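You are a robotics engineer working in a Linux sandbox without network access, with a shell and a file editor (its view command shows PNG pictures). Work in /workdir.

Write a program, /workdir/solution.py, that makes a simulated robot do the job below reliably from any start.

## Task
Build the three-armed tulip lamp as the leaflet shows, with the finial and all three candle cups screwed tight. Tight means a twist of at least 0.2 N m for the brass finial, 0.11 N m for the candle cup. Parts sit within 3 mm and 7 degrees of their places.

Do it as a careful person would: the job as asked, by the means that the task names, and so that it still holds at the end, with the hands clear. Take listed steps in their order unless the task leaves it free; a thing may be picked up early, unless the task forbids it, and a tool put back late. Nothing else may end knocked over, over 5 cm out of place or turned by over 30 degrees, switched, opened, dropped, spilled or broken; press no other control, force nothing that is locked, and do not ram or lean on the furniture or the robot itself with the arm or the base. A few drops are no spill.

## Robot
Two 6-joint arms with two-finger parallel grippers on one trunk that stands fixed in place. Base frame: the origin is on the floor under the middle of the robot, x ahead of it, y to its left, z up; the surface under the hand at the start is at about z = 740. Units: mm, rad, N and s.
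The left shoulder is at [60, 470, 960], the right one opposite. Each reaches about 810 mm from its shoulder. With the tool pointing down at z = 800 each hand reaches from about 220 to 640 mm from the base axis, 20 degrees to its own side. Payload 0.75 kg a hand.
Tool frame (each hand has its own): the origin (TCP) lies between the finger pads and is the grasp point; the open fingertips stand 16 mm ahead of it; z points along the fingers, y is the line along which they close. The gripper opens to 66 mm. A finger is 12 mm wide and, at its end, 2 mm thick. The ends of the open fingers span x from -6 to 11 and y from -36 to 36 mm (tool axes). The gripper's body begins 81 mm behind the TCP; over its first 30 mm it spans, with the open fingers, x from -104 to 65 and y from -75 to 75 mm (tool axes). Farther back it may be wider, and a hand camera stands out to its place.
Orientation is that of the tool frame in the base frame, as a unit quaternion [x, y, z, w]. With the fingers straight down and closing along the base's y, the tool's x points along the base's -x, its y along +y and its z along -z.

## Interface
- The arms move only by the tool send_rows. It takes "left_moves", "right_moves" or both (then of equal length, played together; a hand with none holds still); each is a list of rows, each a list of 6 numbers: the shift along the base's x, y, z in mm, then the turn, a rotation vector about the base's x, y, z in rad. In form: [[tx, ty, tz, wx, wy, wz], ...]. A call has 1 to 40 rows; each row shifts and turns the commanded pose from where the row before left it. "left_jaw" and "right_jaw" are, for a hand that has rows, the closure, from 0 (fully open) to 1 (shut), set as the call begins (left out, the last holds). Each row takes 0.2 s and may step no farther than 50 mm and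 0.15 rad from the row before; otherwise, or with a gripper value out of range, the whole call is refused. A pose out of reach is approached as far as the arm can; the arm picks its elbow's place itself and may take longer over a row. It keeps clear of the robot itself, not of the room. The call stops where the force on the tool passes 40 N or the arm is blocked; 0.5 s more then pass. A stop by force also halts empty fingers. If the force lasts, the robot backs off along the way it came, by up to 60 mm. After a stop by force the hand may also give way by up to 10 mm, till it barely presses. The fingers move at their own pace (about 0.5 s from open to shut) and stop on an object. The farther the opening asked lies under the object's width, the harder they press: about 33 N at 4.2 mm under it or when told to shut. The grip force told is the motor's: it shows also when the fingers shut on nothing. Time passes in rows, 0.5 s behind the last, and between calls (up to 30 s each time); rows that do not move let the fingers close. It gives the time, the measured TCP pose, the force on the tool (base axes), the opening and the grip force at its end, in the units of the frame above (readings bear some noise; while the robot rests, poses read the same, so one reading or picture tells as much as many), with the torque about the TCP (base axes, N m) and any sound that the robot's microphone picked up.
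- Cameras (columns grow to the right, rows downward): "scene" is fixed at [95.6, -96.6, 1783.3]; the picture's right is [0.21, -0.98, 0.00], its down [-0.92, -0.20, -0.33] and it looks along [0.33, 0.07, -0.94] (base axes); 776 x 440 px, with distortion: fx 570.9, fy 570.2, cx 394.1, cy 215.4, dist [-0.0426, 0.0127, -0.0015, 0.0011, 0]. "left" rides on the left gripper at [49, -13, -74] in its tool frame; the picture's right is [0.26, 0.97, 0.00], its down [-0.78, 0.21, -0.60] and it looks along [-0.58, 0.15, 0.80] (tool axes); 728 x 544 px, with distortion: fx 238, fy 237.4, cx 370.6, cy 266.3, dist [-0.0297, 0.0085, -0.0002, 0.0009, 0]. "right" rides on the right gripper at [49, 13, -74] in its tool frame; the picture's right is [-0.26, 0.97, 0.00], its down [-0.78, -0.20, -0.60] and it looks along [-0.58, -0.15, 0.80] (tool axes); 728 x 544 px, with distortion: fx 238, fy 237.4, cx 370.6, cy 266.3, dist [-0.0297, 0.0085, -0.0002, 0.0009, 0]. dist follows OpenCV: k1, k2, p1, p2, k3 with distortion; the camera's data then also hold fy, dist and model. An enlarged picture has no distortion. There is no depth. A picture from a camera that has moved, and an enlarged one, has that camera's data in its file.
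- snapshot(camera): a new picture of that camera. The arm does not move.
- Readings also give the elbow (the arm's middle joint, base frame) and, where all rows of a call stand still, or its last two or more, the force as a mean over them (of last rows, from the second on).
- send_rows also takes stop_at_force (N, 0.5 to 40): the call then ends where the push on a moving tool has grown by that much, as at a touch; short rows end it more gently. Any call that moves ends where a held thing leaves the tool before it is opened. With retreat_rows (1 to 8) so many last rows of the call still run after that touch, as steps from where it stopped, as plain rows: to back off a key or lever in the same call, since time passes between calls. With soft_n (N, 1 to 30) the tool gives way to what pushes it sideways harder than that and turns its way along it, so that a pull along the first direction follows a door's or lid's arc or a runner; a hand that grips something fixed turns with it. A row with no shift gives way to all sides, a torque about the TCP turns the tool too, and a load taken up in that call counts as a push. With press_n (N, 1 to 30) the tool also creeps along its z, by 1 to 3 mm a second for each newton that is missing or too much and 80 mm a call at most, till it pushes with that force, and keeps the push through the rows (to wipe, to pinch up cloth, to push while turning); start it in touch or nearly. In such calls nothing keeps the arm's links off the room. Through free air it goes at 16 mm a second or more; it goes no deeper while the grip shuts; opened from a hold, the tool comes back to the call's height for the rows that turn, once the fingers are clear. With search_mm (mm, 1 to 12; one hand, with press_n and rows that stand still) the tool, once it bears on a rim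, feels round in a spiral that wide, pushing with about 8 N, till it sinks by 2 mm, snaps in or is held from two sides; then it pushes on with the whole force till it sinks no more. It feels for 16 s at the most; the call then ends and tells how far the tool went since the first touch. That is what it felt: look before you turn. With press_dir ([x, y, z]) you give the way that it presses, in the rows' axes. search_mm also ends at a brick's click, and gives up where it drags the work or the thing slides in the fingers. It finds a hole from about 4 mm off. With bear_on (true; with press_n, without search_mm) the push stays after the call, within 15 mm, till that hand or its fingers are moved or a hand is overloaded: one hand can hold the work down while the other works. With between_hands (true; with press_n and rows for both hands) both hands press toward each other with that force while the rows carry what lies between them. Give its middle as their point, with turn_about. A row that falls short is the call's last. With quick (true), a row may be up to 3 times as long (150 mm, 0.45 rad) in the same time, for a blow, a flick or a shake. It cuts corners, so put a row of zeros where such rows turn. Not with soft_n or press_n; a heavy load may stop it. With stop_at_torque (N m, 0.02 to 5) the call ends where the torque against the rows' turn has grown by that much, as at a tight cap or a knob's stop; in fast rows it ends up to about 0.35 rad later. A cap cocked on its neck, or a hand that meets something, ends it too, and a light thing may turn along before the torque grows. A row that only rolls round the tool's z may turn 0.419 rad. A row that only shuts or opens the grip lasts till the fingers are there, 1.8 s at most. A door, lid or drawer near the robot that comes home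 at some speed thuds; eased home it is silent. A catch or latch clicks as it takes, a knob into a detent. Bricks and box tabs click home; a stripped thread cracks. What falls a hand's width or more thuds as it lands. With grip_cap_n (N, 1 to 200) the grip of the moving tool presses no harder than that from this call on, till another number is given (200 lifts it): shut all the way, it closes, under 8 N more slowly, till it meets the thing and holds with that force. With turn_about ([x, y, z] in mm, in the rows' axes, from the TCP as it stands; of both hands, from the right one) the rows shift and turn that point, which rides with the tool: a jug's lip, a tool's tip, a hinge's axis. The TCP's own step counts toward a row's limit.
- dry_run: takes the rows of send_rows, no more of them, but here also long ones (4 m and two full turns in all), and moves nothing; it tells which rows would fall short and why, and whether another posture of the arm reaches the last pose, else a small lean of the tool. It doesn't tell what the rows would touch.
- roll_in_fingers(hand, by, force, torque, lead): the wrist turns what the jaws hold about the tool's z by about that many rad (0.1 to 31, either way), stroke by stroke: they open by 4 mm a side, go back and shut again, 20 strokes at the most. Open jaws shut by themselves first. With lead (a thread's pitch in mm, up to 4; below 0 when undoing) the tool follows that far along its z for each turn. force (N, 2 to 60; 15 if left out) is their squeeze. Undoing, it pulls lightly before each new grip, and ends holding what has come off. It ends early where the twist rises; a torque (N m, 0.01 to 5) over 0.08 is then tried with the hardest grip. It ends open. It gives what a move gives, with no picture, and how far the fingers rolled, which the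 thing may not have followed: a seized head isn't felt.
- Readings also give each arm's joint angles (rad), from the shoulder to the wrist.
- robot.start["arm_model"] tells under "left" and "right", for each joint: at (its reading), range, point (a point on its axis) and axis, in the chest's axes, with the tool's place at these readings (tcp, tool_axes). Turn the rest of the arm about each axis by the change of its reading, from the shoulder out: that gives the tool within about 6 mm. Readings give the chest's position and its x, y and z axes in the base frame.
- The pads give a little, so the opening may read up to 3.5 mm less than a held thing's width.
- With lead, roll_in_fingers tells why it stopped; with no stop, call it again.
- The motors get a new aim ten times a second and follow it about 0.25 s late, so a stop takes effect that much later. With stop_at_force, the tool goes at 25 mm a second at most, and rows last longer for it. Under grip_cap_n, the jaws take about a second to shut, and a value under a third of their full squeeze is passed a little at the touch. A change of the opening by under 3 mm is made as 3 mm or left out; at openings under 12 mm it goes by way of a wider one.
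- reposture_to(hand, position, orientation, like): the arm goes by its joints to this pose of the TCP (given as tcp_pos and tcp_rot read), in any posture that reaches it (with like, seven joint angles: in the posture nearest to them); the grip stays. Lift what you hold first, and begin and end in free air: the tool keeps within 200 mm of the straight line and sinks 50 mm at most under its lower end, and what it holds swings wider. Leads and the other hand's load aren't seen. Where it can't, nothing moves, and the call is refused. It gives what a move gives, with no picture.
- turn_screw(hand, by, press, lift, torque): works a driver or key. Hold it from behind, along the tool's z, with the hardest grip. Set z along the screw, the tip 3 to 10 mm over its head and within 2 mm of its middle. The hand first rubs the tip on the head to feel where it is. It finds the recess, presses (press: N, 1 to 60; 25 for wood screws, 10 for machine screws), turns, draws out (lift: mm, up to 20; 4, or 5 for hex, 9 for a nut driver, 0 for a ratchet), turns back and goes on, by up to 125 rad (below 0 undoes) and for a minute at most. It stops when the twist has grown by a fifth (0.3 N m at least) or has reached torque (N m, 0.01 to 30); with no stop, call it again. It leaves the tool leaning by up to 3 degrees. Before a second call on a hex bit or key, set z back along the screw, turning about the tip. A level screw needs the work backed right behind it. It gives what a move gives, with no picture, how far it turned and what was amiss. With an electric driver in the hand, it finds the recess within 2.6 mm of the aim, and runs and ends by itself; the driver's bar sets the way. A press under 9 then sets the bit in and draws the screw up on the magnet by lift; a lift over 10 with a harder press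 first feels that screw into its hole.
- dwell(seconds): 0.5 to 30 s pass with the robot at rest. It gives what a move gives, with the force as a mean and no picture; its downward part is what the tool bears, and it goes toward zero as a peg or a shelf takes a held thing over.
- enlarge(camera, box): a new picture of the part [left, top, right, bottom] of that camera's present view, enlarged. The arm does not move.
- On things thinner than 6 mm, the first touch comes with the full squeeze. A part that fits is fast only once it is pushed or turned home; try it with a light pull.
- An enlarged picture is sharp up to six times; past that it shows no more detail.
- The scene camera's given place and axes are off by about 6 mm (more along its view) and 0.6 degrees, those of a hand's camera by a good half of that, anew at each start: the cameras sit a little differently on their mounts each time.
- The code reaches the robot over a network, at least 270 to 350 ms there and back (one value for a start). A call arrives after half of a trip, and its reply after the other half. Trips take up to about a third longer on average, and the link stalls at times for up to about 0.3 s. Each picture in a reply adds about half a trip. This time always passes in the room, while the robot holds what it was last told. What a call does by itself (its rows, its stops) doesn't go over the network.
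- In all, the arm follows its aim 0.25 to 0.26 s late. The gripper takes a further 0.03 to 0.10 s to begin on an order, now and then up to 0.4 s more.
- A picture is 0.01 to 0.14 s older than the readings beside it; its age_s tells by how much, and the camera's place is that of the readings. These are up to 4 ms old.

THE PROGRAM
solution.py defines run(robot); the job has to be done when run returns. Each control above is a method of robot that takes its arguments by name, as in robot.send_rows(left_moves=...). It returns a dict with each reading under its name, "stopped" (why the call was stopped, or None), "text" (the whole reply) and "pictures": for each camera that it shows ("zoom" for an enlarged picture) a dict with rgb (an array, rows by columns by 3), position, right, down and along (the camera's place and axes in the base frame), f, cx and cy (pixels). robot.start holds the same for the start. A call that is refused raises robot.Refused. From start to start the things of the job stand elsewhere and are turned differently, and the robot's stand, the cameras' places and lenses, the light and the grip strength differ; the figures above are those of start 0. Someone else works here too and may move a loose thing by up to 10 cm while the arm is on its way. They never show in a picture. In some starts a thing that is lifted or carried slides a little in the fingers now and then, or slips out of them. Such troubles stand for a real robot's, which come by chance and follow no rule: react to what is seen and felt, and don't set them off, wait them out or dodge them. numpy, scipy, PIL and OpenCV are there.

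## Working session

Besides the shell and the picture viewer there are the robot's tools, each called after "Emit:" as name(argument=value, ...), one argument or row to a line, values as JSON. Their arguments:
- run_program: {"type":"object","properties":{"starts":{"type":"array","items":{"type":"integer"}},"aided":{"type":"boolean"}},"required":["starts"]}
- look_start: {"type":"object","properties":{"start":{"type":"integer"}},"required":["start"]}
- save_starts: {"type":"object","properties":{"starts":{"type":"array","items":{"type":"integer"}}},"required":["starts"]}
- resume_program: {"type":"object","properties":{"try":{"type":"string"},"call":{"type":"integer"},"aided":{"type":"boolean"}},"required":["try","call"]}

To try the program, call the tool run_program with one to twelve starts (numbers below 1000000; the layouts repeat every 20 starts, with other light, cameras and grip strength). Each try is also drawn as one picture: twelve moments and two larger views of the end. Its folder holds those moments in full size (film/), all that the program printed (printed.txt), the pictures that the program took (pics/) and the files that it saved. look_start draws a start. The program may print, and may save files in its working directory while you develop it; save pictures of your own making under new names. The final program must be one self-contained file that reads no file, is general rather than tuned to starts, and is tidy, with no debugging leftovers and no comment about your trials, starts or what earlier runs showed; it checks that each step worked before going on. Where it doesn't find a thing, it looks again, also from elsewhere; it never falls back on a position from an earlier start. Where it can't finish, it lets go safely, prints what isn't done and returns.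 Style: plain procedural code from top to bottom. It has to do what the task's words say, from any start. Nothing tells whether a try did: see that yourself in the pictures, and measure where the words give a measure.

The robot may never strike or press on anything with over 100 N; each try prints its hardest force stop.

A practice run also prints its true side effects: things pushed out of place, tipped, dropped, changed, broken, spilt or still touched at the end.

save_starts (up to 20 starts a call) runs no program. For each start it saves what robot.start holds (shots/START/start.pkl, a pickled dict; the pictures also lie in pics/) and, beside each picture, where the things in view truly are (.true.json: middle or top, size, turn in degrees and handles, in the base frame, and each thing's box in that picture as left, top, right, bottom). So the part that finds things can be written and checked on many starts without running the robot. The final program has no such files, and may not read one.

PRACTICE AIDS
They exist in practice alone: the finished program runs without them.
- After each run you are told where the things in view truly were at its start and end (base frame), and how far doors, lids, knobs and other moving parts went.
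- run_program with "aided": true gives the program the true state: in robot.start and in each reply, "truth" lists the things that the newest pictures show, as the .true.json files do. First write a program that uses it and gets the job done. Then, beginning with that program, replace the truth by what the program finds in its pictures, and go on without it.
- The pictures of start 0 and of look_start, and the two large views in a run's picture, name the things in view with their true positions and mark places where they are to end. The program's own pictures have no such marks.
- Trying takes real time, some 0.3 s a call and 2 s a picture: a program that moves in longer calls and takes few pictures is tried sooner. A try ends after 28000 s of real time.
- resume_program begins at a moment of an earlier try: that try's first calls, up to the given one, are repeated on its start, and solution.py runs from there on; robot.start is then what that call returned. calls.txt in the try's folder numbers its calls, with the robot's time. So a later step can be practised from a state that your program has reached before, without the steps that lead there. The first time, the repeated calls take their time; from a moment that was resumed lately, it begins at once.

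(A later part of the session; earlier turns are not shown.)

View /workdir/v/lay0.png

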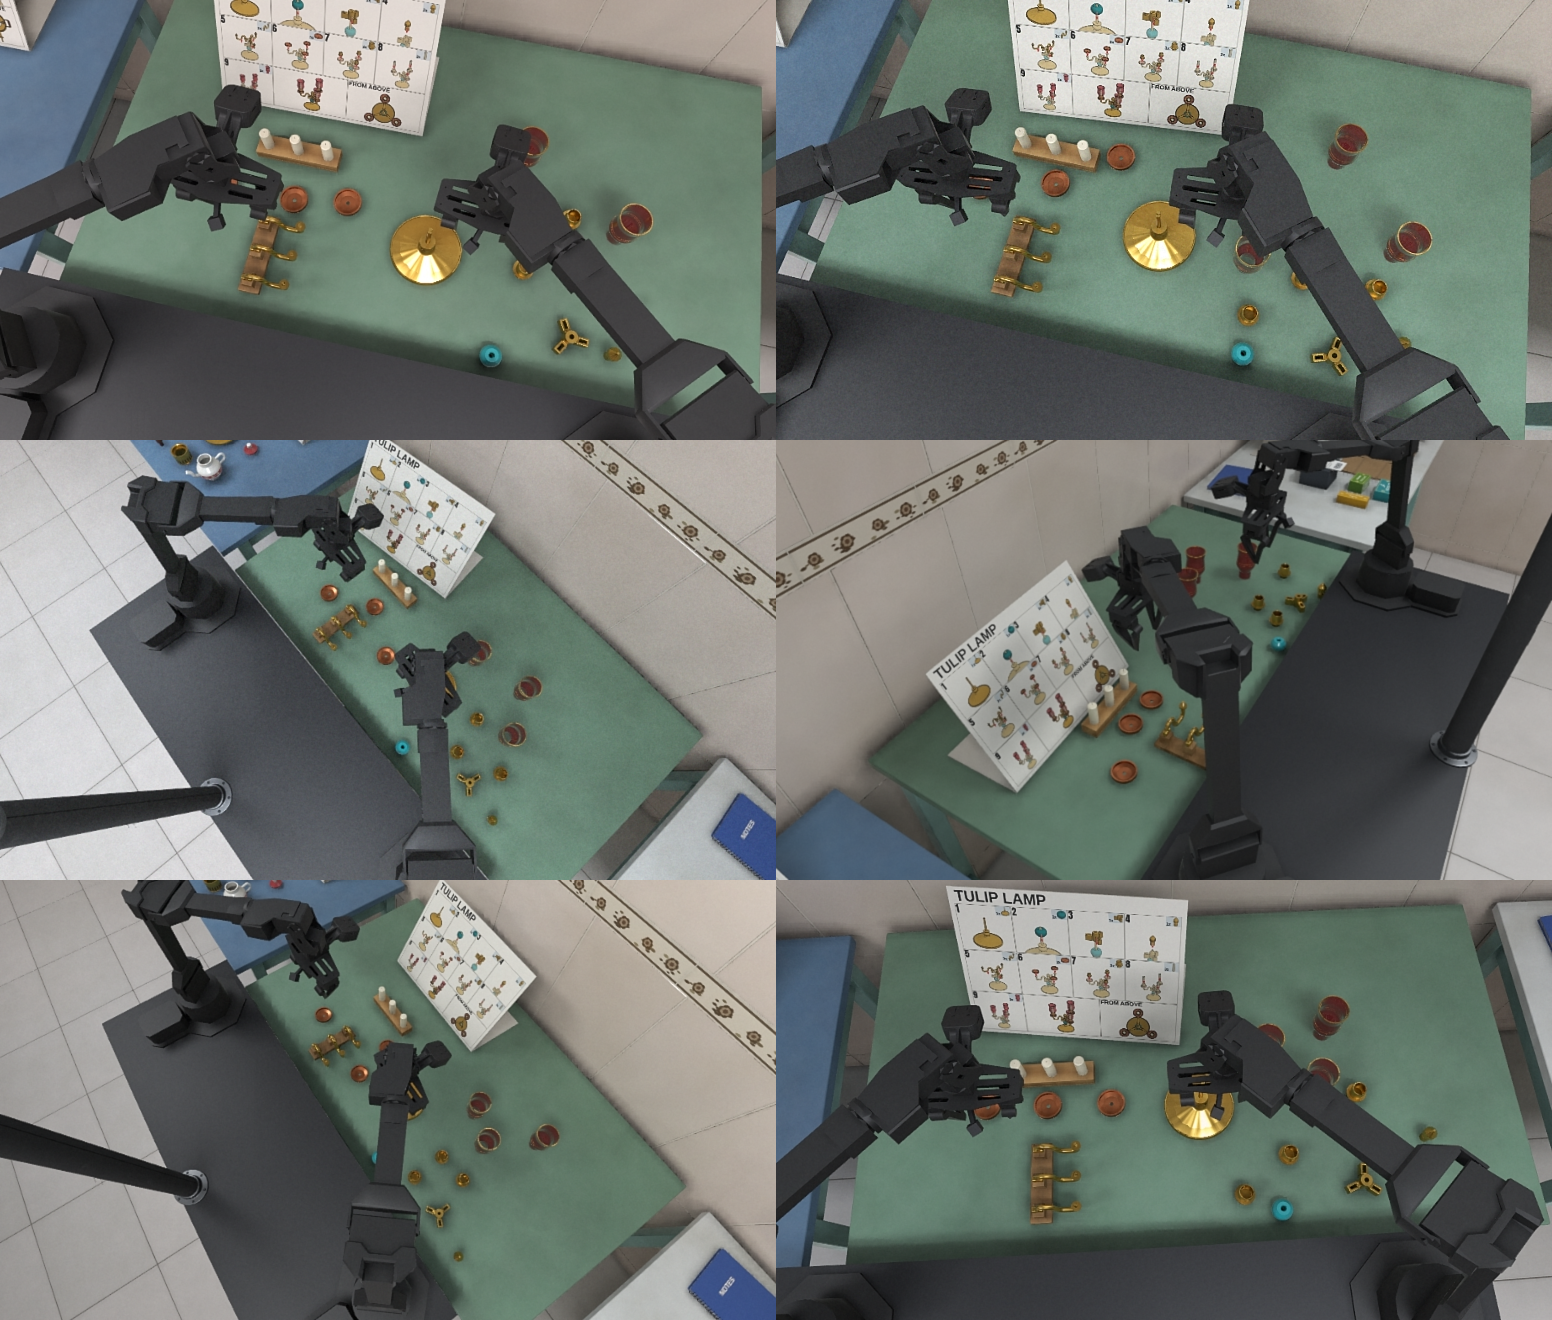

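```bash
cd /workdir; cat > s2.py <<'E'
import json,pickle,numpy as np,cv2
np.set_printoptions(suppress=True,linewidth=200)
ims=[]
for s in range(20):
    d=pickle.load(open(f'shots/{s}/start.pkl','rb'))
    p=d['pictures']['scene']
    print(s,p['position'],p['along'],p['f'],p['dist'],'|',d['pictures']['left']['f'],d['pictures']['left']['cx'],d['pictures']['left']['cy'],d['pictures']['left']['dist'],d['arm_model']['left']['point'][1],d['arm_model']['right']['point'][1],d['chest position'], d['left_tcp_pos'], d['right_tcp_pos'])
    ims.append(cv2.resize(p['rgb'],(388,220),interpolation=cv2.INTER_AREA))
l=ims[6:]+[np.zeros_like(ims[0])]*2
cv2.imwrite('v/layrest.png',np.vstack([np.hstack(l[i:i+4]) for i in (0,4,8,12)])[...,::-1])
E
python3 s2.py
```

```text
0 [  95.6  -96.6 1783.3] [ 0.3257  0.0701 -0.9429] 570.9 [-0.0426  0.0127 -0.0015  0.0011  0.    ] | 238.0 370.6 266.3 [-0.0297  0.0085 -0.0002  0.0009  0.    ] [60.0, 470.0, 0.0] [60.0, -470.0, 0.0] [0.1, -0.2, 960.2] [313.0, 166.6, 1053.0] [375.2, -183.4, 979.3]
1 [  97.6 -178.5 1776.5] [ 0.3233  0.0737 -0.9434] 576.5 [-0.0426  0.0127 -0.0015  0.0011  0.    ] | 238.0 370.6 266.3 [-0.0297  0.0085 -0.0002  0.0009  0.    ] [60.0, 470.0, 0.0] [60.0, -470.0, 0.0] [0.0, 0.1, 959.8] [326.3, 137.5, 1004.5] [366.6, -201.8, 1024.5]
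2 [ 166.5 -246.8 1847.1] [ 0.187   0.2207 -0.9572] 390.1 [-0.0426  0.0127 -0.0015  0.0011  0.    ] | 238.0 370.6 266.3 [-0.0297  0.0085 -0.0002  0.0009  0.    ] [60.0, 470.0, 0.0] [60.0, -470.0, 0.0] [0.0, 0.1, 959.9] [373.1, 189.5, 1029.0] [318.4, -154.4, 1046.1]
3 [ -84.9  879.3 1711.4] [ 0.3669 -0.6376 -0.6774] 576.5 [-0.0426  0.0127 -0.0015  0.0011  0.    ] | 238.0 370.6 266.3 [-0.0297  0.0085 -0.0002  0.0009  0.    ] [60.0, 470.0, 0.0] [60.0, -470.0, 0.0] [0.0, 0.0, 960.1] [375.2, 185.3, 1020.4] [269.4, -108.2, 1077.6]
4 [ 151.3 -385.3 1797.9] [ 0.2023  0.3    -0.9322] 381.8 [-0.0426  0.0127 -0.0015  0.0011  0.    ] | 238.0 370.6 266.3 [-0.0297  0.0085 -0.0002  0.0009  0.    ] [60.0, 470.0, 0.0] [60.0, -470.0, 0.0] [0.0, -0.1, 960.2] [312.9, 165.6, 1082.4] [325.7, -138.7, 998.7]
5 [  93.3  -78.5 1799.7] [ 0.3288 -0.0192 -0.9442] 576.5 [-0.0426  0.0127 -0.0015  0.0011  0.    ] | 238.0 370.6 266.3 [-0.0297  0.0085 -0.0002  0.0009  0.    ] [60.0, 470.0, 0.0] [60.0, -470.0, 0.0] [-0.0, -0.0, 959.9] [375.4, 184.3, 997.3] [383.1, -167.5, 988.4]
6 [  67.6 -128.3 1816.5] [ 0.279  -0.0015 -0.9603] 576.5 [-0.0426  0.0127 -0.0015  0.0011  0.    ] | 238.0 370.6 266.3 [-0.0297  0.0085 -0.0002  0.0009  0.    ] [60.0, 470.0, 0.0] [60.0, -470.0, 0.0] [0.0, -0.0, 960.2] [346.5, 72.0, 979.1] [422.7, -366.0, 1069.4]
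7 [   6.6 -301.9 2143.5] [ 0.3081  0.1625 -0.9374] 576.5 [-0.0426  0.0127 -0.0015  0.0011  0.    ] | 238.0 370.6 266.3 [-0.0297  0.0085 -0.0002  0.0009  0.    ] [60.0, 470.0, 0.0] [60.0, -470.0, 0.0] [-0.1, -0.1, 960.0] [320.8, 149.8, 1034.0] [354.9, -221.2, 999.0]
8 [  99.2 -301.1 1782.8] [ 0.2685  0.2393 -0.9331] 431.5 [-0.0426  0.0127 -0.0015  0.0011  0.    ] | 238.0 370.6 266.3 [-0.0297  0.0085 -0.0002  0.0009  0.    ] [60.0, 470.0, 0.0] [60.0, -470.0, 0.0] [0.3, 0.1, 959.9] [328.2, 132.7, 1003.0] [371.8, -191.7, 1004.6]
9 [ 127.8 -174.7 1822.6] [ 0.2098  0.1616 -0.9643] 490.3 [-0.0426  0.0127 -0.0015  0.0011  0.    ] | 238.0 370.6 266.3 [-0.0297  0.0085 -0.0002  0.0009  0.    ] [60.0, 470.0, 0.0] [60.0, -470.0, 0.0] [-0.3, -0.1, 959.8] [327.6, 134.1, 995.7] [267.4, -111.6, 1079.4]
10 [  78.3 -348.  1805.1] [ 0.2914  0.2513 -0.923 ] 427.1 [-0.0426  0.0127 -0.0015  0.0011  0.    ] | 238.0 370.6 266.3 [-0.0297  0.0085 -0.0002  0.0009  0.    ] [60.0, 470.0, 0.0] [60.0, -470.0, 0.0] [0.1, 0.0, 959.8] [336.4, 110.1, 982.8] [317.0, -157.8, 1056.5]
11 [ -28.2  -34.3 1757.5] [ 0.3811 -0.024  -0.9242] 576.5 [-0.0426  0.0127 -0.0015  0.0011  0.    ] | 238.0 370.6 266.3 [-0.0297  0.0085 -0.0002  0.0009  0.    ] [60.0, 470.0, 0.0] [60.0, -470.0, 0.0] [-0.2, -0.1, 960.0] [370.2, 194.7, 1015.8] [376.2, -182.9, 1013.3]
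12 [ 161.3 -262.8 1823.2] [ 0.186   0.1772 -0.9664] 462.0 [-0.0426  0.0127 -0.0015  0.0011  0.    ] | 238.0 370.6 266.3 [-0.0297  0.0085 -0.0002  0.0009  0.    ] [60.0, 470.0, 0.0] [60.0, -470.0, 0.0] [0.0, -0.0, 960.0] [330.7, 127.1, 998.5] [365.4, -203.2, 1009.7]
13 [-307.2 1680.6 1984.3] [ 0.3502 -0.781  -0.5171] 576.5 [-0.0426  0.0127 -0.0015  0.0011  0.    ] | 238.0 370.6 266.3 [-0.0297  0.0085 -0.0002  0.0009  0.    ] [60.0, 470.0, 0.0] [60.0, -470.0, 0.0] [0.2, 0.1, 960.0] [278.8, 81.3, 1050.1] [328.1, -132.6, 991.3]
14 [ 176.9  -18.2 1837.3] [ 0.1656 -0.0345 -0.9856] 537.4 [-0.0426  0.0127 -0.0015  0.0011  0.    ] | 238.0 370.6 266.3 [-0.0297  0.0085 -0.0002  0.0009  0.    ] [60.0, 470.0, 0.0] [60.0, -470.0, 0.0] [-0.0, 0.1, 960.2] [372.9, 190.3, 1021.7] [321.2, -148.0, 1018.6]
15 [  -0.8   88.  2135.9] [ 0.3134 -0.0672 -0.9472] 576.5 [-0.0426  0.0127 -0.0015  0.0011  0.    ] | 238.0 370.6 266.3 [-0.0297  0.0085 -0.0002  0.0009  0.    ] [60.0, 470.0, 0.0] [60.0, -470.0, 0.0] [-0.1, 0.1, 960.0] [344.4, 238.0, 1048.1] [326.4, -138.4, 1041.2]
16 [  -41.3 -1104.4  1548.2] [ 0.3403  0.7436 -0.5755] 576.5 [-0.0426  0.0127 -0.0015  0.0011  0.    ] | 238.0 370.6 266.3 [-0.0297  0.0085 -0.0002  0.0009  0.    ] [60.0, 470.0, 0.0] [60.0, -470.0, 0.0] [0.0, 0.0, 960.0] [381.6, 171.5, 994.6] [322.6, -145.5, 1041.3]
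17 [ 108.7 -100.5 1834.8] [ 0.2956  0.0704 -0.9527] 576.5 [-0.0426  0.0127 -0.0015  0.0011  0.    ] | 238.0 370.6 266.3 [-0.0297  0.0085 -0.0002  0.0009  0.    ] [60.0, 470.0, 0.0] [60.0, -470.0, 0.0] [0.0, 0.1, 960.0] [381.2, 172.1, 981.5] [323.2, -144.6, 1000.9]
18 [ 189.  -184.6 1801. ] [ 0.2489  0.1284 -0.96  ] 539.8 [-0.0426  0.0127 -0.0015  0.0011  0.    ] | 238.0 370.6 266.3 [-0.0297  0.0085 -0.0002  0.0009  0.    ] [60.0, 470.0, 0.0] [60.0, -470.0, 0.0] [0.2, 0.0, 960.0] [327.6, 135.4, 1025.2] [333.5, -119.0, 1015.6]
19 [ 121.2 -393.8 1778.8] [ 0.332   0.2739 -0.9026] 511.5 [-0.0426  0.0127 -0.0015  0.0011  0.    ] | 238.0 370.6 266.3 [-0.0297  0.0085 -0.0002  0.0009  0.    ] [60.0, 470.0, 0.0] [60.0, -470.0, 0.0] [0.1, -0.1, 960.0] [393.7, 140.9, 956.4] [378.3, -178.3, 996.0]
```

View /workdir/v/layrest.png

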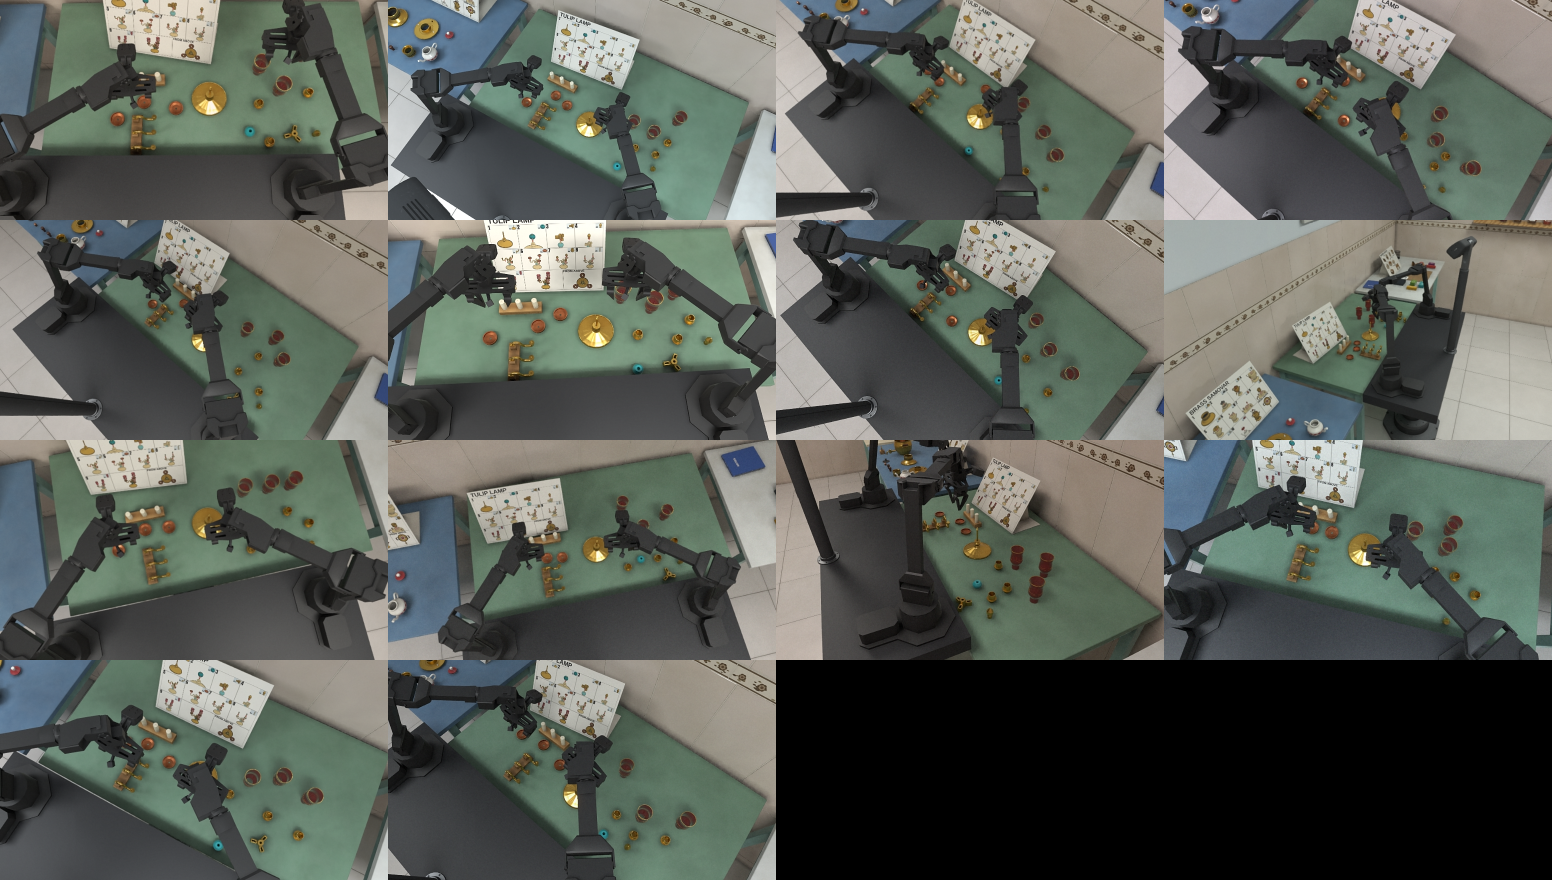

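```bash
cd /workdir; cat > solution.py <<'E'
import numpy as np, cv2
def run(robot):
    print(robot.start.get('truth'))
    def z(cam,box,name):
        r=robot.enlarge(camera=cam,box=box)
        p=r['pictures']['zoom']
        print(name,{k:(v if k!='rgb' else v.shape) for k,v in p.items()}, r['t'] if 't' in r else None)
        cv2.imwrite(name+'.png',p['rgb'][...,::-1])
        return r
    r=robot.send_rows(left_moves=[[0,30,0,0,0,0]]*8,right_moves=[[0,-30,0,0,0,0]]*8)
    print(r['text']); print(r.keys(), r['pictures'].keys())
    r=z('scene',[165,0,420,170],'leaf')
    print(r['text'])
    z('scene',[170,15,300,100],'leaf1')
    z('scene',[290,15,420,100],'leaf2')
    z('scene',[170,70,300,160],'leaf3')
    z('scene',[290,70,420,170],'leaf4')
E
```

```text
(no output)
```

Emit:
run_program(
  starts=[5],
  aided=true,
)

```text
start 5: the program ran to its end; ended at 5 s after 6 calls; force stops 0; side effects: none; picture: runs/003_start5/film.png
truly, at the start (base frame, mm): lamp foot middle [450.0, -154.0, 806.0], turned -101.0 degrees; turquoise bead middle [239.0, -290.0, 754.0], turned -66.0 degrees; lamp hub middle [285.0, -448.0, 756.0], turned -98.0 degrees; lamp arm middle [260.0, 115.0, 782.0], turned -90.0 degrees; drip pan middle [465.0, 16.0, 746.0], turned -115.0 degrees; short candle middle [530.0, 190.0, 780.0], turned -90.0 degrees; tulip shade middle [544.0, -287.0, 790.0], turned -85.0 degrees; lamp arm middle [315.0, 115.0, 782.0], turned -90.0 degrees; drip pan middle [467.0, 140.0, 746.0], turned -103.0 degrees; short candle middle [530.0, 130.0, 780.0], turned -90.0 degrees; tulip shade middle [468.0, -378.0, 790.0], turned -103.0 degrees; lamp arm middle [370.0, 115.0, 782.0], turned -90.0 degrees; drip pan middle [473.0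, 259.0, 746.0], turned -92.0 degrees; short candle middle [530.0, 70.0, 780.0], turned -90.0 degrees; tulip shade middle [595.0, -418.0, 790.0], turned -105.0 degrees; brass finial middle [361.0, -584.0, 764.0], turned -63.0 degrees
truly, at the end (base frame, mm): lamp foot middle [450.0, -154.0, 806.0], turned -101.0 degrees; turquoise bead middle [239.0, -290.0, 754.0], turned -66.0 degrees; lamp hub middle [285.0, -448.0, 756.0], turned -98.0 degrees; lamp arm middle [260.0, 115.0, 782.0], turned -90.0 degrees; drip pan middle [465.0, 16.0, 746.0], turned -115.0 degrees; short candle middle [530.0, 190.0, 780.0], turned -90.0 degrees; tulip shade middle [544.0, -287.0, 790.0], turned -85.0 degrees; lamp arm middle [315.0, 115.0, 782.0], turned -90.0 degrees; drip pan middle [467.0, 140.0, 746.0], turned -103.0 degrees; short candle middle [530.0, 130.0, 780.0], turned -90.0 degrees; tulip shade middle [468.0, -378.0, 790.0], turned -103.0 degrees; lamp arm middle [370.0, 115.0, 782.0], turned -90.0 degrees; drip pan middle [473.0, 259.0, 746.0], turned -92.0 degrees; short candle middle [530.0, 70.0, 780.0], turned -90.0 degrees; tulip shade middle [595.0, -418.0, 790.0], turned -105.0 degrees; brass finial middle [361.0, -584.0, 764.0], turned -63.0 degrees
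, -0.077, 0.0, 1.878, 0.007, 1.365, 0.143]
left_elbow: [95.9, 465.0, 1264.0]
right_tcp_pos: [384.5, -406.6, 988.0]
right_tcp_rot: [-0.003, 1.0, -0.001, -0.011]
right_ft_force: [12.2, 3.1, 3.8]
right_wrist_torque: [-0.15, 0.37, -0.01]
right_grip_width: 65.9
right_grip_force: 0.1
right_joint angles: [0.192, -0.049, 0.0, 1.873, 0.002, 1.34, 0.185]
right_elbow: [104.1, -461.1, 1262.9]
left joints allow a turn about the tool's z of: [3.142, -2.793]
right joints allow a turn about the tool's z of: [2.793, -3.142]
chest position: [-0.0, -0.0, 959.9]
chest axes: [[1.0, 0.0, 0.0], [0.0, 1.0, 0.0], [0.0, 0.0, 1.0]]
dict_keys(['stopped', 'text', 't', 'left_tcp_pos', 'left_tcp_rot', 'left_ft_force', 'left_wrist_torque', 'left_grip_width', 'left_grip_force', 'left_joint angles', 'left_elbow', 'right_tcp_pos', 'right_tcp_rot', 'right_ft_force', 'right_wrist_torque', 'right_grip_width', 'right_grip_force', 'right_joint angles', 'right_elbow', "left joints allow a turn about the tool's z of", "right joints allow a turn about the tool's z of", 'chest position', 'chest axes', 'truth', 'pictures']) dict_keys([])
leaf {'position': array([  93.3,  -78.5, 1799.7]), 'right': array([-0.0582, -0.9983,  0.    ]), 'down': array([-0.9426,  0.0549, -0.3294]), 'along': array([ 0.3288, -0.0192, -0.9442]), 'f': 1479.0, 'cx': 652.2, 'cy': 559.1, 'age_s': 0.085, 'rgb': (443, 776, 3)} None
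2.57 times; it has an f, cx and cy of its own
leaf1 {'position': array([  93.3,  -78.5, 1799.7]), 'right': array([-0.0582, -0.9983,  0.    ]), 'down': array([-0.9426,  0.0549, -0.3294]), 'along': array([ 0.3288, -0.0192, -0.9442]), 'f': 2937.8, 'cx': 1206.3, 'cy': 1032.4, 'age_s': 0.052, 'rgb': (443, 776, 3)} None
leaf2 {'position': array([  93.3,  -78.5, 1799.7]), 'right': array([-0.0582, -0.9983,  0.    ]), 'down': array([-0.9426,  0.0549, -0.3294]), 'along': array([ 0.3288, -0.0192, -0.9442]), 'f': 2966.7, 'cx': 590.9, 'cy': 1037.8, 'age_s': 0.049, 'rgb': (443, 776, 3)} None
leaf3 {'position': array([  93.3,  -78.5, 1799.7]), 'right': array([-0.0582, -0.9983,  0.    ]), 'down': array([-0.9426,  0.0549, -0.3294]), 'along': array([ 0.3288, -0.0192, -0.9442]), 'f': 2796.6, 'cx': 1165.3, 'cy': 711.8, 'age_s': 0.082, 'rgb': (443, 776, 3)} None
leaf4 {'position': array([  93.3,  -78.5, 1799.7]), 'right': array([-0.0582, -0.9983,  0.    ]), 'down': array([-0.9426,  0.0549, -0.3294]), 'along': array([ 0.3288, -0.0192, -0.9442]), 'f': 2536.1, 'cx': 560.9, 'cy': 642.5, 'age_s': 0.059, 'rgb': (443, 776, 3)} None
```

```bash
cd /workdir; ls -R runs/003_start5 | head -60; head -c 5000 runs/003_start5/printed.txt | cut -c1-2500; cat runs/003_start5/calls.txt; python3 -c "
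import cv2,numpy as np,glob
f=[glob.glob('runs/003_start5/**/leaf%d.png'%i,recursive=True)[0] for i in (1,2,3,4)]
l=[cv2.imread(x) for x in f]
cv2.imwrite('v/leaf.png',np.vstack([np.hstack(l[:2]),np.hstack(l[2:])]))
"
```

```text
runs/003_start5:
calls.txt
film
film.png
leaf.png
leaf1.png
leaf2.png
leaf3.png
leaf4.png
pics
printed.txt
solution.py

runs/003_start5/film:
00_0s.png
01_0s.png
02_0s.png
03_0s.png
04_0s.png
05_0s.png
06_5s.png
07_5s.png
08_5s.png
09_5s.png
10_5s.png
11_5s.png

runs/003_start5/pics:
000_left.json
000_left.png
000_right.json
000_right.png
000_scene.json
000_scene.png
002_zoom.json
002_zoom.png
003_zoom.json
003_zoom.png
004_zoom.json
004_zoom.png
005_zoom.json
005_zoom.png
006_zoom.json
006_zoom.png
[{'name': 'lamp foot', 'centre': [450.0, -154.0, 806.0], 'size': [136.0, 136.0, 132.0], 'yaw': -101.0, 'tilt': 0, 'foot_top_z': [740.0, 872.0]}, {'name': 'turquoise bead', 'centre': [239.0, -290.0, 754.0], 'size': [38.0, 38.0, 28.0], 'yaw': -66.0, 'tilt': 0, 'foot_top_z': [740.0, 768.0]}, {'name': 'lamp hub', 'centre': [285.0, -448.0, 756.0], 'size': [67.0, 58.0, 32.0], 'yaw': -98.0, 'tilt': 0, 'foot_top_z': [740.0, 772.0]}, {'name': 'lamp arm', 'centre': [260.0, 115.0, 782.0], 'size': [90.0, 18.0, 53.0], 'yaw': -90.0, 'tilt': 1, 'foot_top_z': [756.0, 809.0]}, {'name': 'drip pan', 'centre': [465.0, 16.0, 746.0], 'size': [54.0, 54.0, 12.0], 'yaw': -115.0, 'tilt': 0, 'foot_top_z': [740.0, 752.0]}, {'name': 'short candle', 'centre': [530.0, 190.0, 780.0], 'size': [20.0, 20.0, 70.0], 'yaw': -90.0, 'tilt': 0, 'foot_top_z': [745.0, 815.0]}, {'name': 'tulip shade', 'centre': [544.0, -287.0, 790.0], 'size': [59.0, 59.0, 100.0], 'yaw': -85.0, 'tilt': 0, 'foot_top_z': [740.0, 840.0]}, {'name': 'lamp arm', 'centre': [315.0, 115.0, 782.0], 'size': [90.0, 18.0,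 53.0], 'yaw': -90.0, 'tilt': 1, 'foot_top_z': [756.0, 809.0]}, {'name': 'drip pan', 'centre': [467.0, 140.0, 746.0], 'size': [54.0, 54.0, 12.0], 'yaw': -103.0, 'tilt': 0, 'foot_top_z': [740.0, 752.0]}, {'name': 'short candle', 'centre': [530.0, 130.0, 780.0], 'size': [20.0, 20.0, 70.0], 'yaw': -90.0, 'tilt': 0, 'foot_top_z': [745.0, 815.0]}, {'name': 'tulip shade', 'centre': [468.0, -378.0, 790.0], 'size': [59.0, 59.0, 100.0], 'yaw': -103.0, 'tilt': 0, 'foot_top_z': [740.0, 840.0]}, {'name': 'lamp arm', 'centre': [370.0, 115.0, 782.0], 'size': [90.0, 18.0, 53.0], 'yaw': -90.0, 'tilt': 1, 'foot_top_z': [756.0, 809.0]}, {'name': 'drip pan', 'centre': [473.0, 259.0, 746.0], 'size': [54.0, 54.0, 12.0], 'yaw': -92.0, 'tilt': 0, 'foot_top_z': [740.0, 752.0]}, {'name': 'short candle', 'centre': [530.0, 70.0, 780.0], 'size': [20.0, 20.0, 70.0], 'yaw': -90.0, 'tilt': 0, 'foot_top_z': [745.0, 815.0]}, {'name': 'tulip shade', 'centre': [595.0, -418.0, 790.0], 'size': [59.0, 59.0, 100.0], 'yaw': -105.0, 'tilt': 0, 'foot_top_z': [740.0, 840.0]}, {'name': 'brass finial', 'centre': [361.0, -584.0, 764.0], 'size': [25.0, 25.0, 48.0], 'yaw': -63.0, 'tilt': 0, 'foot_top_z': [740.0, 788.0]}]
t: 2.3
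left_tcp_pos: [380.0, 420.7, 995.3]
left_tcp_rot: [0.001, 1.0, -0.001, -0.012]
left_ft_force: [13.0, -1.5, 2.2]
left_wrist_torque: [0.04, 0.24, 0.03]
left_grip_width: 65.9
left_grip_force: 0.1
left_joint angles: [0.148, -0.077, 0.0, 1.878, 0.007, 1.365, 0.143]
left_elbow: [95.9, 465.0, 1264.0]
right_tcp_pos: [384.5, -406.6, 988.0]
right_tcp_rot: [-0.003, 1.0, -0.001, -0.011]
right_ft_force: [12.2, 3.1, 3.8]
right_wrist_torque: [-0.15, 0.37, -0.01]
right_grip_width: 65.9
right_grip_force: 0.1
right_joint angles: [0.192, -0.049, 0.0, 1.873, 0.002, 1.34, 0.185]
right_elbow: [104.1, -461.1, 1262.9]
left joints allow a turn about the tool's z of: [3.142, -2.793]
right joints allow a turn about the tool's z of: [2.793, -3.142]
chest position: [-0.0, -0.0, 959.9]
chest axes: [[1.0, 0.0, 0.0], [0.0, 1.0, 0.0], [0.0, 0.0, 1.0]]
dict_keys(['stopped', 'text', 't', 'left_tcp_pos', 'left_tcp_rot', 'left_ft_force', 'left_wrist_torque', 'left_grip_width', 'left_grip_force', 'left_joint angles', 'left_elbow', 'right_tcp_pos', 'right_tcp_rot', 'right_ft_force', 'right_wrist_torque', 'right_grip_width', 'right_grip_force', 'right_joint angles', 'right_elbow', "left joints allow a turn about the tool's z of", "right joints allow a turn about the tool's z of", 'chest position', 'chest axes', 'truth', 'pictures']) dict_keys([])
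leaf {'position': array([  93.3,  -78.5, 1799.7]), 'right': array([-0.0582, -0.9983,  0.    ]), 'down': array([-0.9426,  0.0549, -0.3294]), 'along': array([ 0.3288, -0.0192, -0.9442]), 'f': 1479.0, 'cx': 652.2, 'cy': 559.1, 'age_s': 0.085, 'rgb': (443, 776, 3)} None
2.57 times; it has an f, cx and cy of its own
leaf1 {'position': array([  93.3,  -78.5, 1799.7]), 'right': array([-0.0582, -0.9983,  0.    ]), 'down': array([-0.9426,  0.0549, -0.3294]), 'along': array([ 0.3288, -0.0192, -0.9442]), 'f': 2937.8, 'cx': 1206.3, 'cy': 1032.4, 'age_s': 0.052, 'rgb': (443, 776, 3)} None
leaf2 {'position': array([  93.3,  -78.5, 1799.7]), 'right': array([-0.0582, -0.9983,  0.    ]), 'down': array([-0.9426,  0.0549, -0.3294]), 'along': array([ 0.3288, -0.0192, -0.9442]), 'f': 2966.7, 'cx': 590.9, 'cy': 1037.8, 'age_s': 0.049, 'rgb': (443, 776, 3)} None
leaf3 {'position': array([  93.3,  -78.5, 1799.7]), 'right': array([-0.0582, -0.9983,  0.    ]), 'down': array([-0.9426,  0.0549, -0.3294]), 'along': array([ 0.3288, -0.0192, -0.9442]), 'f': 2796.6, 'cx': 1165.3, 'cy': 711.8, 'age_s': 0.082, 'rgb': (443, 776, 3)} None
leaf4 {'position': array([  93.3,  -78.5, 1799.7]), 'right': array([-0.0582, -0.9983,  0.    ]), 'down': array([-0.9426,  0.0549, -0.3294]), 'along': array([ 0.3288, -0.0192, -0.9442]), 'f': 2536.1, 'cx': 560.9, 'cy': 642.5, 'age_s': 0.059, 'rgb': (443, 776, 3)} None
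1 2.3 s send_rows
2 2.6 s enlarge
3 3.1 s enlarge
4 3.7 s enlarge
5 4.2 s enlarge
6 4.7 s enlarge
```

View /workdir/v/leaf.png

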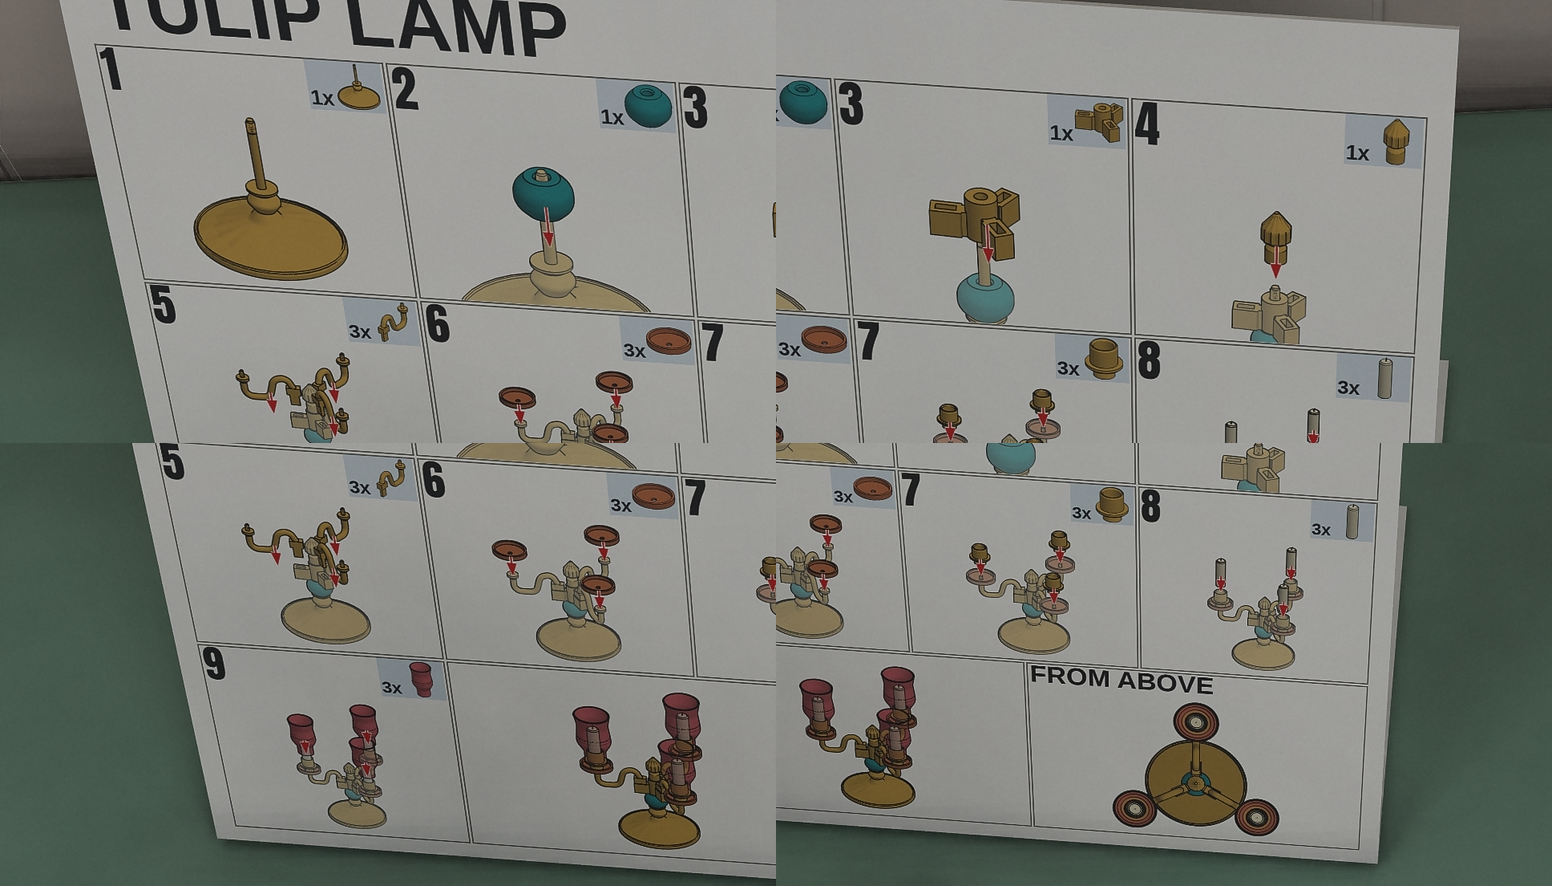

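```bash
cd /workdir; mkdir -p src; cat > src/logwrap.py <<'E'
import pickle as _pk, traceback as _tb, time as _tm
class _Log:
    def __init__(s, robot):
        s._r = robot; s.start = robot.start; s.Refused = robot.Refused
        s.f = open('log.pkl', 'wb'); s.n = 0
        s.put(('start', {}, robot.start))
    def put(s, e):
        if isinstance(e[2], dict) and 'pictures' in e[2]:
            r = dict(e[2]); r['pictures'] = {c: {k: v for k, v in p.items() if k != 'rgb'} for c, p in r['pictures'].items()}
            e = (e[0], e[1], r)
        _pk.dump((s.n,) + tuple(e), s.f); s.f.flush()
    def note(s, tag, **kw):
        s.put(('note', tag, kw))
    def __getattr__(s, name):
        fn = getattr(s._r, name)
        def call(**kw):
            s.n += 1
            r = fn(**kw)
            s.put((name, kw, r))
            return r
        return call
E
cat > src/exp1.py <<'E'
import numpy as np
from scipy.spatial.transform import Rotation as Rot
def run(robot):
    robot=_Log(robot)
    def mv(rows,**k):
        r=robot.send_rows(right_moves=rows,**k); return r
    mv([[0,-20,-10,0,0,0]]*8)
    mv([[0,0,0,0,0,0]]*2)
    robot.dwell(seconds=3)
    robot.dwell(seconds=10)
    for ax in range(3):
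        for sg in (1,-1,-1,1):
            for i in range(10):
                row=[0]*6; row[ax]=sg*1.5
                mv([row])
    for ax in range(3,6):
        for sg in (1,-1,-1,1):
            for i in range(6):
                row=[0]*6; row[ax]=sg*0.01
                mv([row])
    r=robot.dry_run(right_moves=[[0,600,0,0,0,0]])
    print(r)
E
cat src/logwrap.py src/exp1.py > solution.py
```

```text
(no output)
```

Emit:
run_program(
  starts=[0],
)

```text
start 0: the program ran to its end; ended at 222 s after 197 calls; force stops 0; side effects: none; picture: runs/004_start0/film.png
truly, at the start (base frame, mm): lamp foot middle [390.0, -103.0, 806.0], turned -58.0 degrees; turquoise bead middle [220.0, -253.0, 754.0], turned -97.0 degrees; lamp hub middle [286.0, -383.0, 756.0], turned -64.0 degrees; lamp arm middle [260.0, 165.0, 782.0], turned -90.0 degrees; drip pan middle [450.0, 63.0, 746.0], turned -98.0 degrees; short candle middle [530.0, 240.0, 780.0], turned -90.0 degrees; tulip shade middle [609.0, -256.0, 790.0], turned -112.0 degrees; lamp arm middle [315.0, 165.0, 782.0], turned -90.0 degrees; drip pan middle [434.0, 165.0, 746.0], turned -91.0 degrees; short candle middle [530.0, 180.0, 780.0], turned -90.0 degrees; tulip shade middle [484.0, -261.0, 790.0], turned -59.0 degrees; lamp arm middle [370.0, 165.0, 782.0], turned -90.0 degrees; drip pan middle [437.0, 309.0, 746.0], turned -114.0 degrees; short candle middle [530.0, 120.0, 780.0], turned -90.0 degrees; tulip shade middle [496.0, -455.0, 790.0], turned -88.0 degrees; brass finial middle [266.0, -463.0, 764.0], turned -77.0 degrees
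truly, at the end (base frame, mm): lamp foot middle [390.0, -103.0, 806.0], turned -58.0 degrees; turquoise bead middle [220.0, -253.0, 754.0], turned -97.0 degrees; lamp hub middle [286.0, -383.0, 756.0], turned -64.0 degrees; lamp arm middle [260.0, 165.0, 782.0], turned -90.0 degrees; drip pan middle [450.0, 63.0, 746.0], turned -98.0 degrees; short candle middle [530.0, 240.0, 780.0], turned -90.0 degrees; tulip shade middle [609.0, -256.0, 790.0], turned -112.0 degrees; lamp arm middle [315.0, 165.0, 782.0], turned -90.0 degrees; drip pan middle [434.0, 165.0, 746.0], turned -91.0 degrees; short candle middle [530.0, 180.0, 780.0], turned -90.0 degrees; tulip shade middle [484.0, -261.0, 790.0], turned -59.0 degrees; lamp arm middle [370.0, 165.0, 782.0], turned -90.0 degrees; drip pan middle [437.0, 309.0, 746.0], turned -114.0 degrees; short candle middle [530.0, 120.0, 780.0], turned -90.0 degrees; tulip shade middle [496.0, -455.0, 790.0], turned -88.0 degrees; brass finial middle [266.0, -463.0, 764.0], turned -77.0 degrees
{'stopped': None, 'text': 'right hand would fall short: row 1 (row 1: the arm is stretched; short by 229.0 mm and 0.0 rad; no clear posture reaches the last pose from here)', 'right hand would fall short': 'row 1 (row 1: the arm is stretched; short by 229.0 mm and 0.0 rad; no clear posture reaches the last pose from here)', 'pictures': {}}
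```

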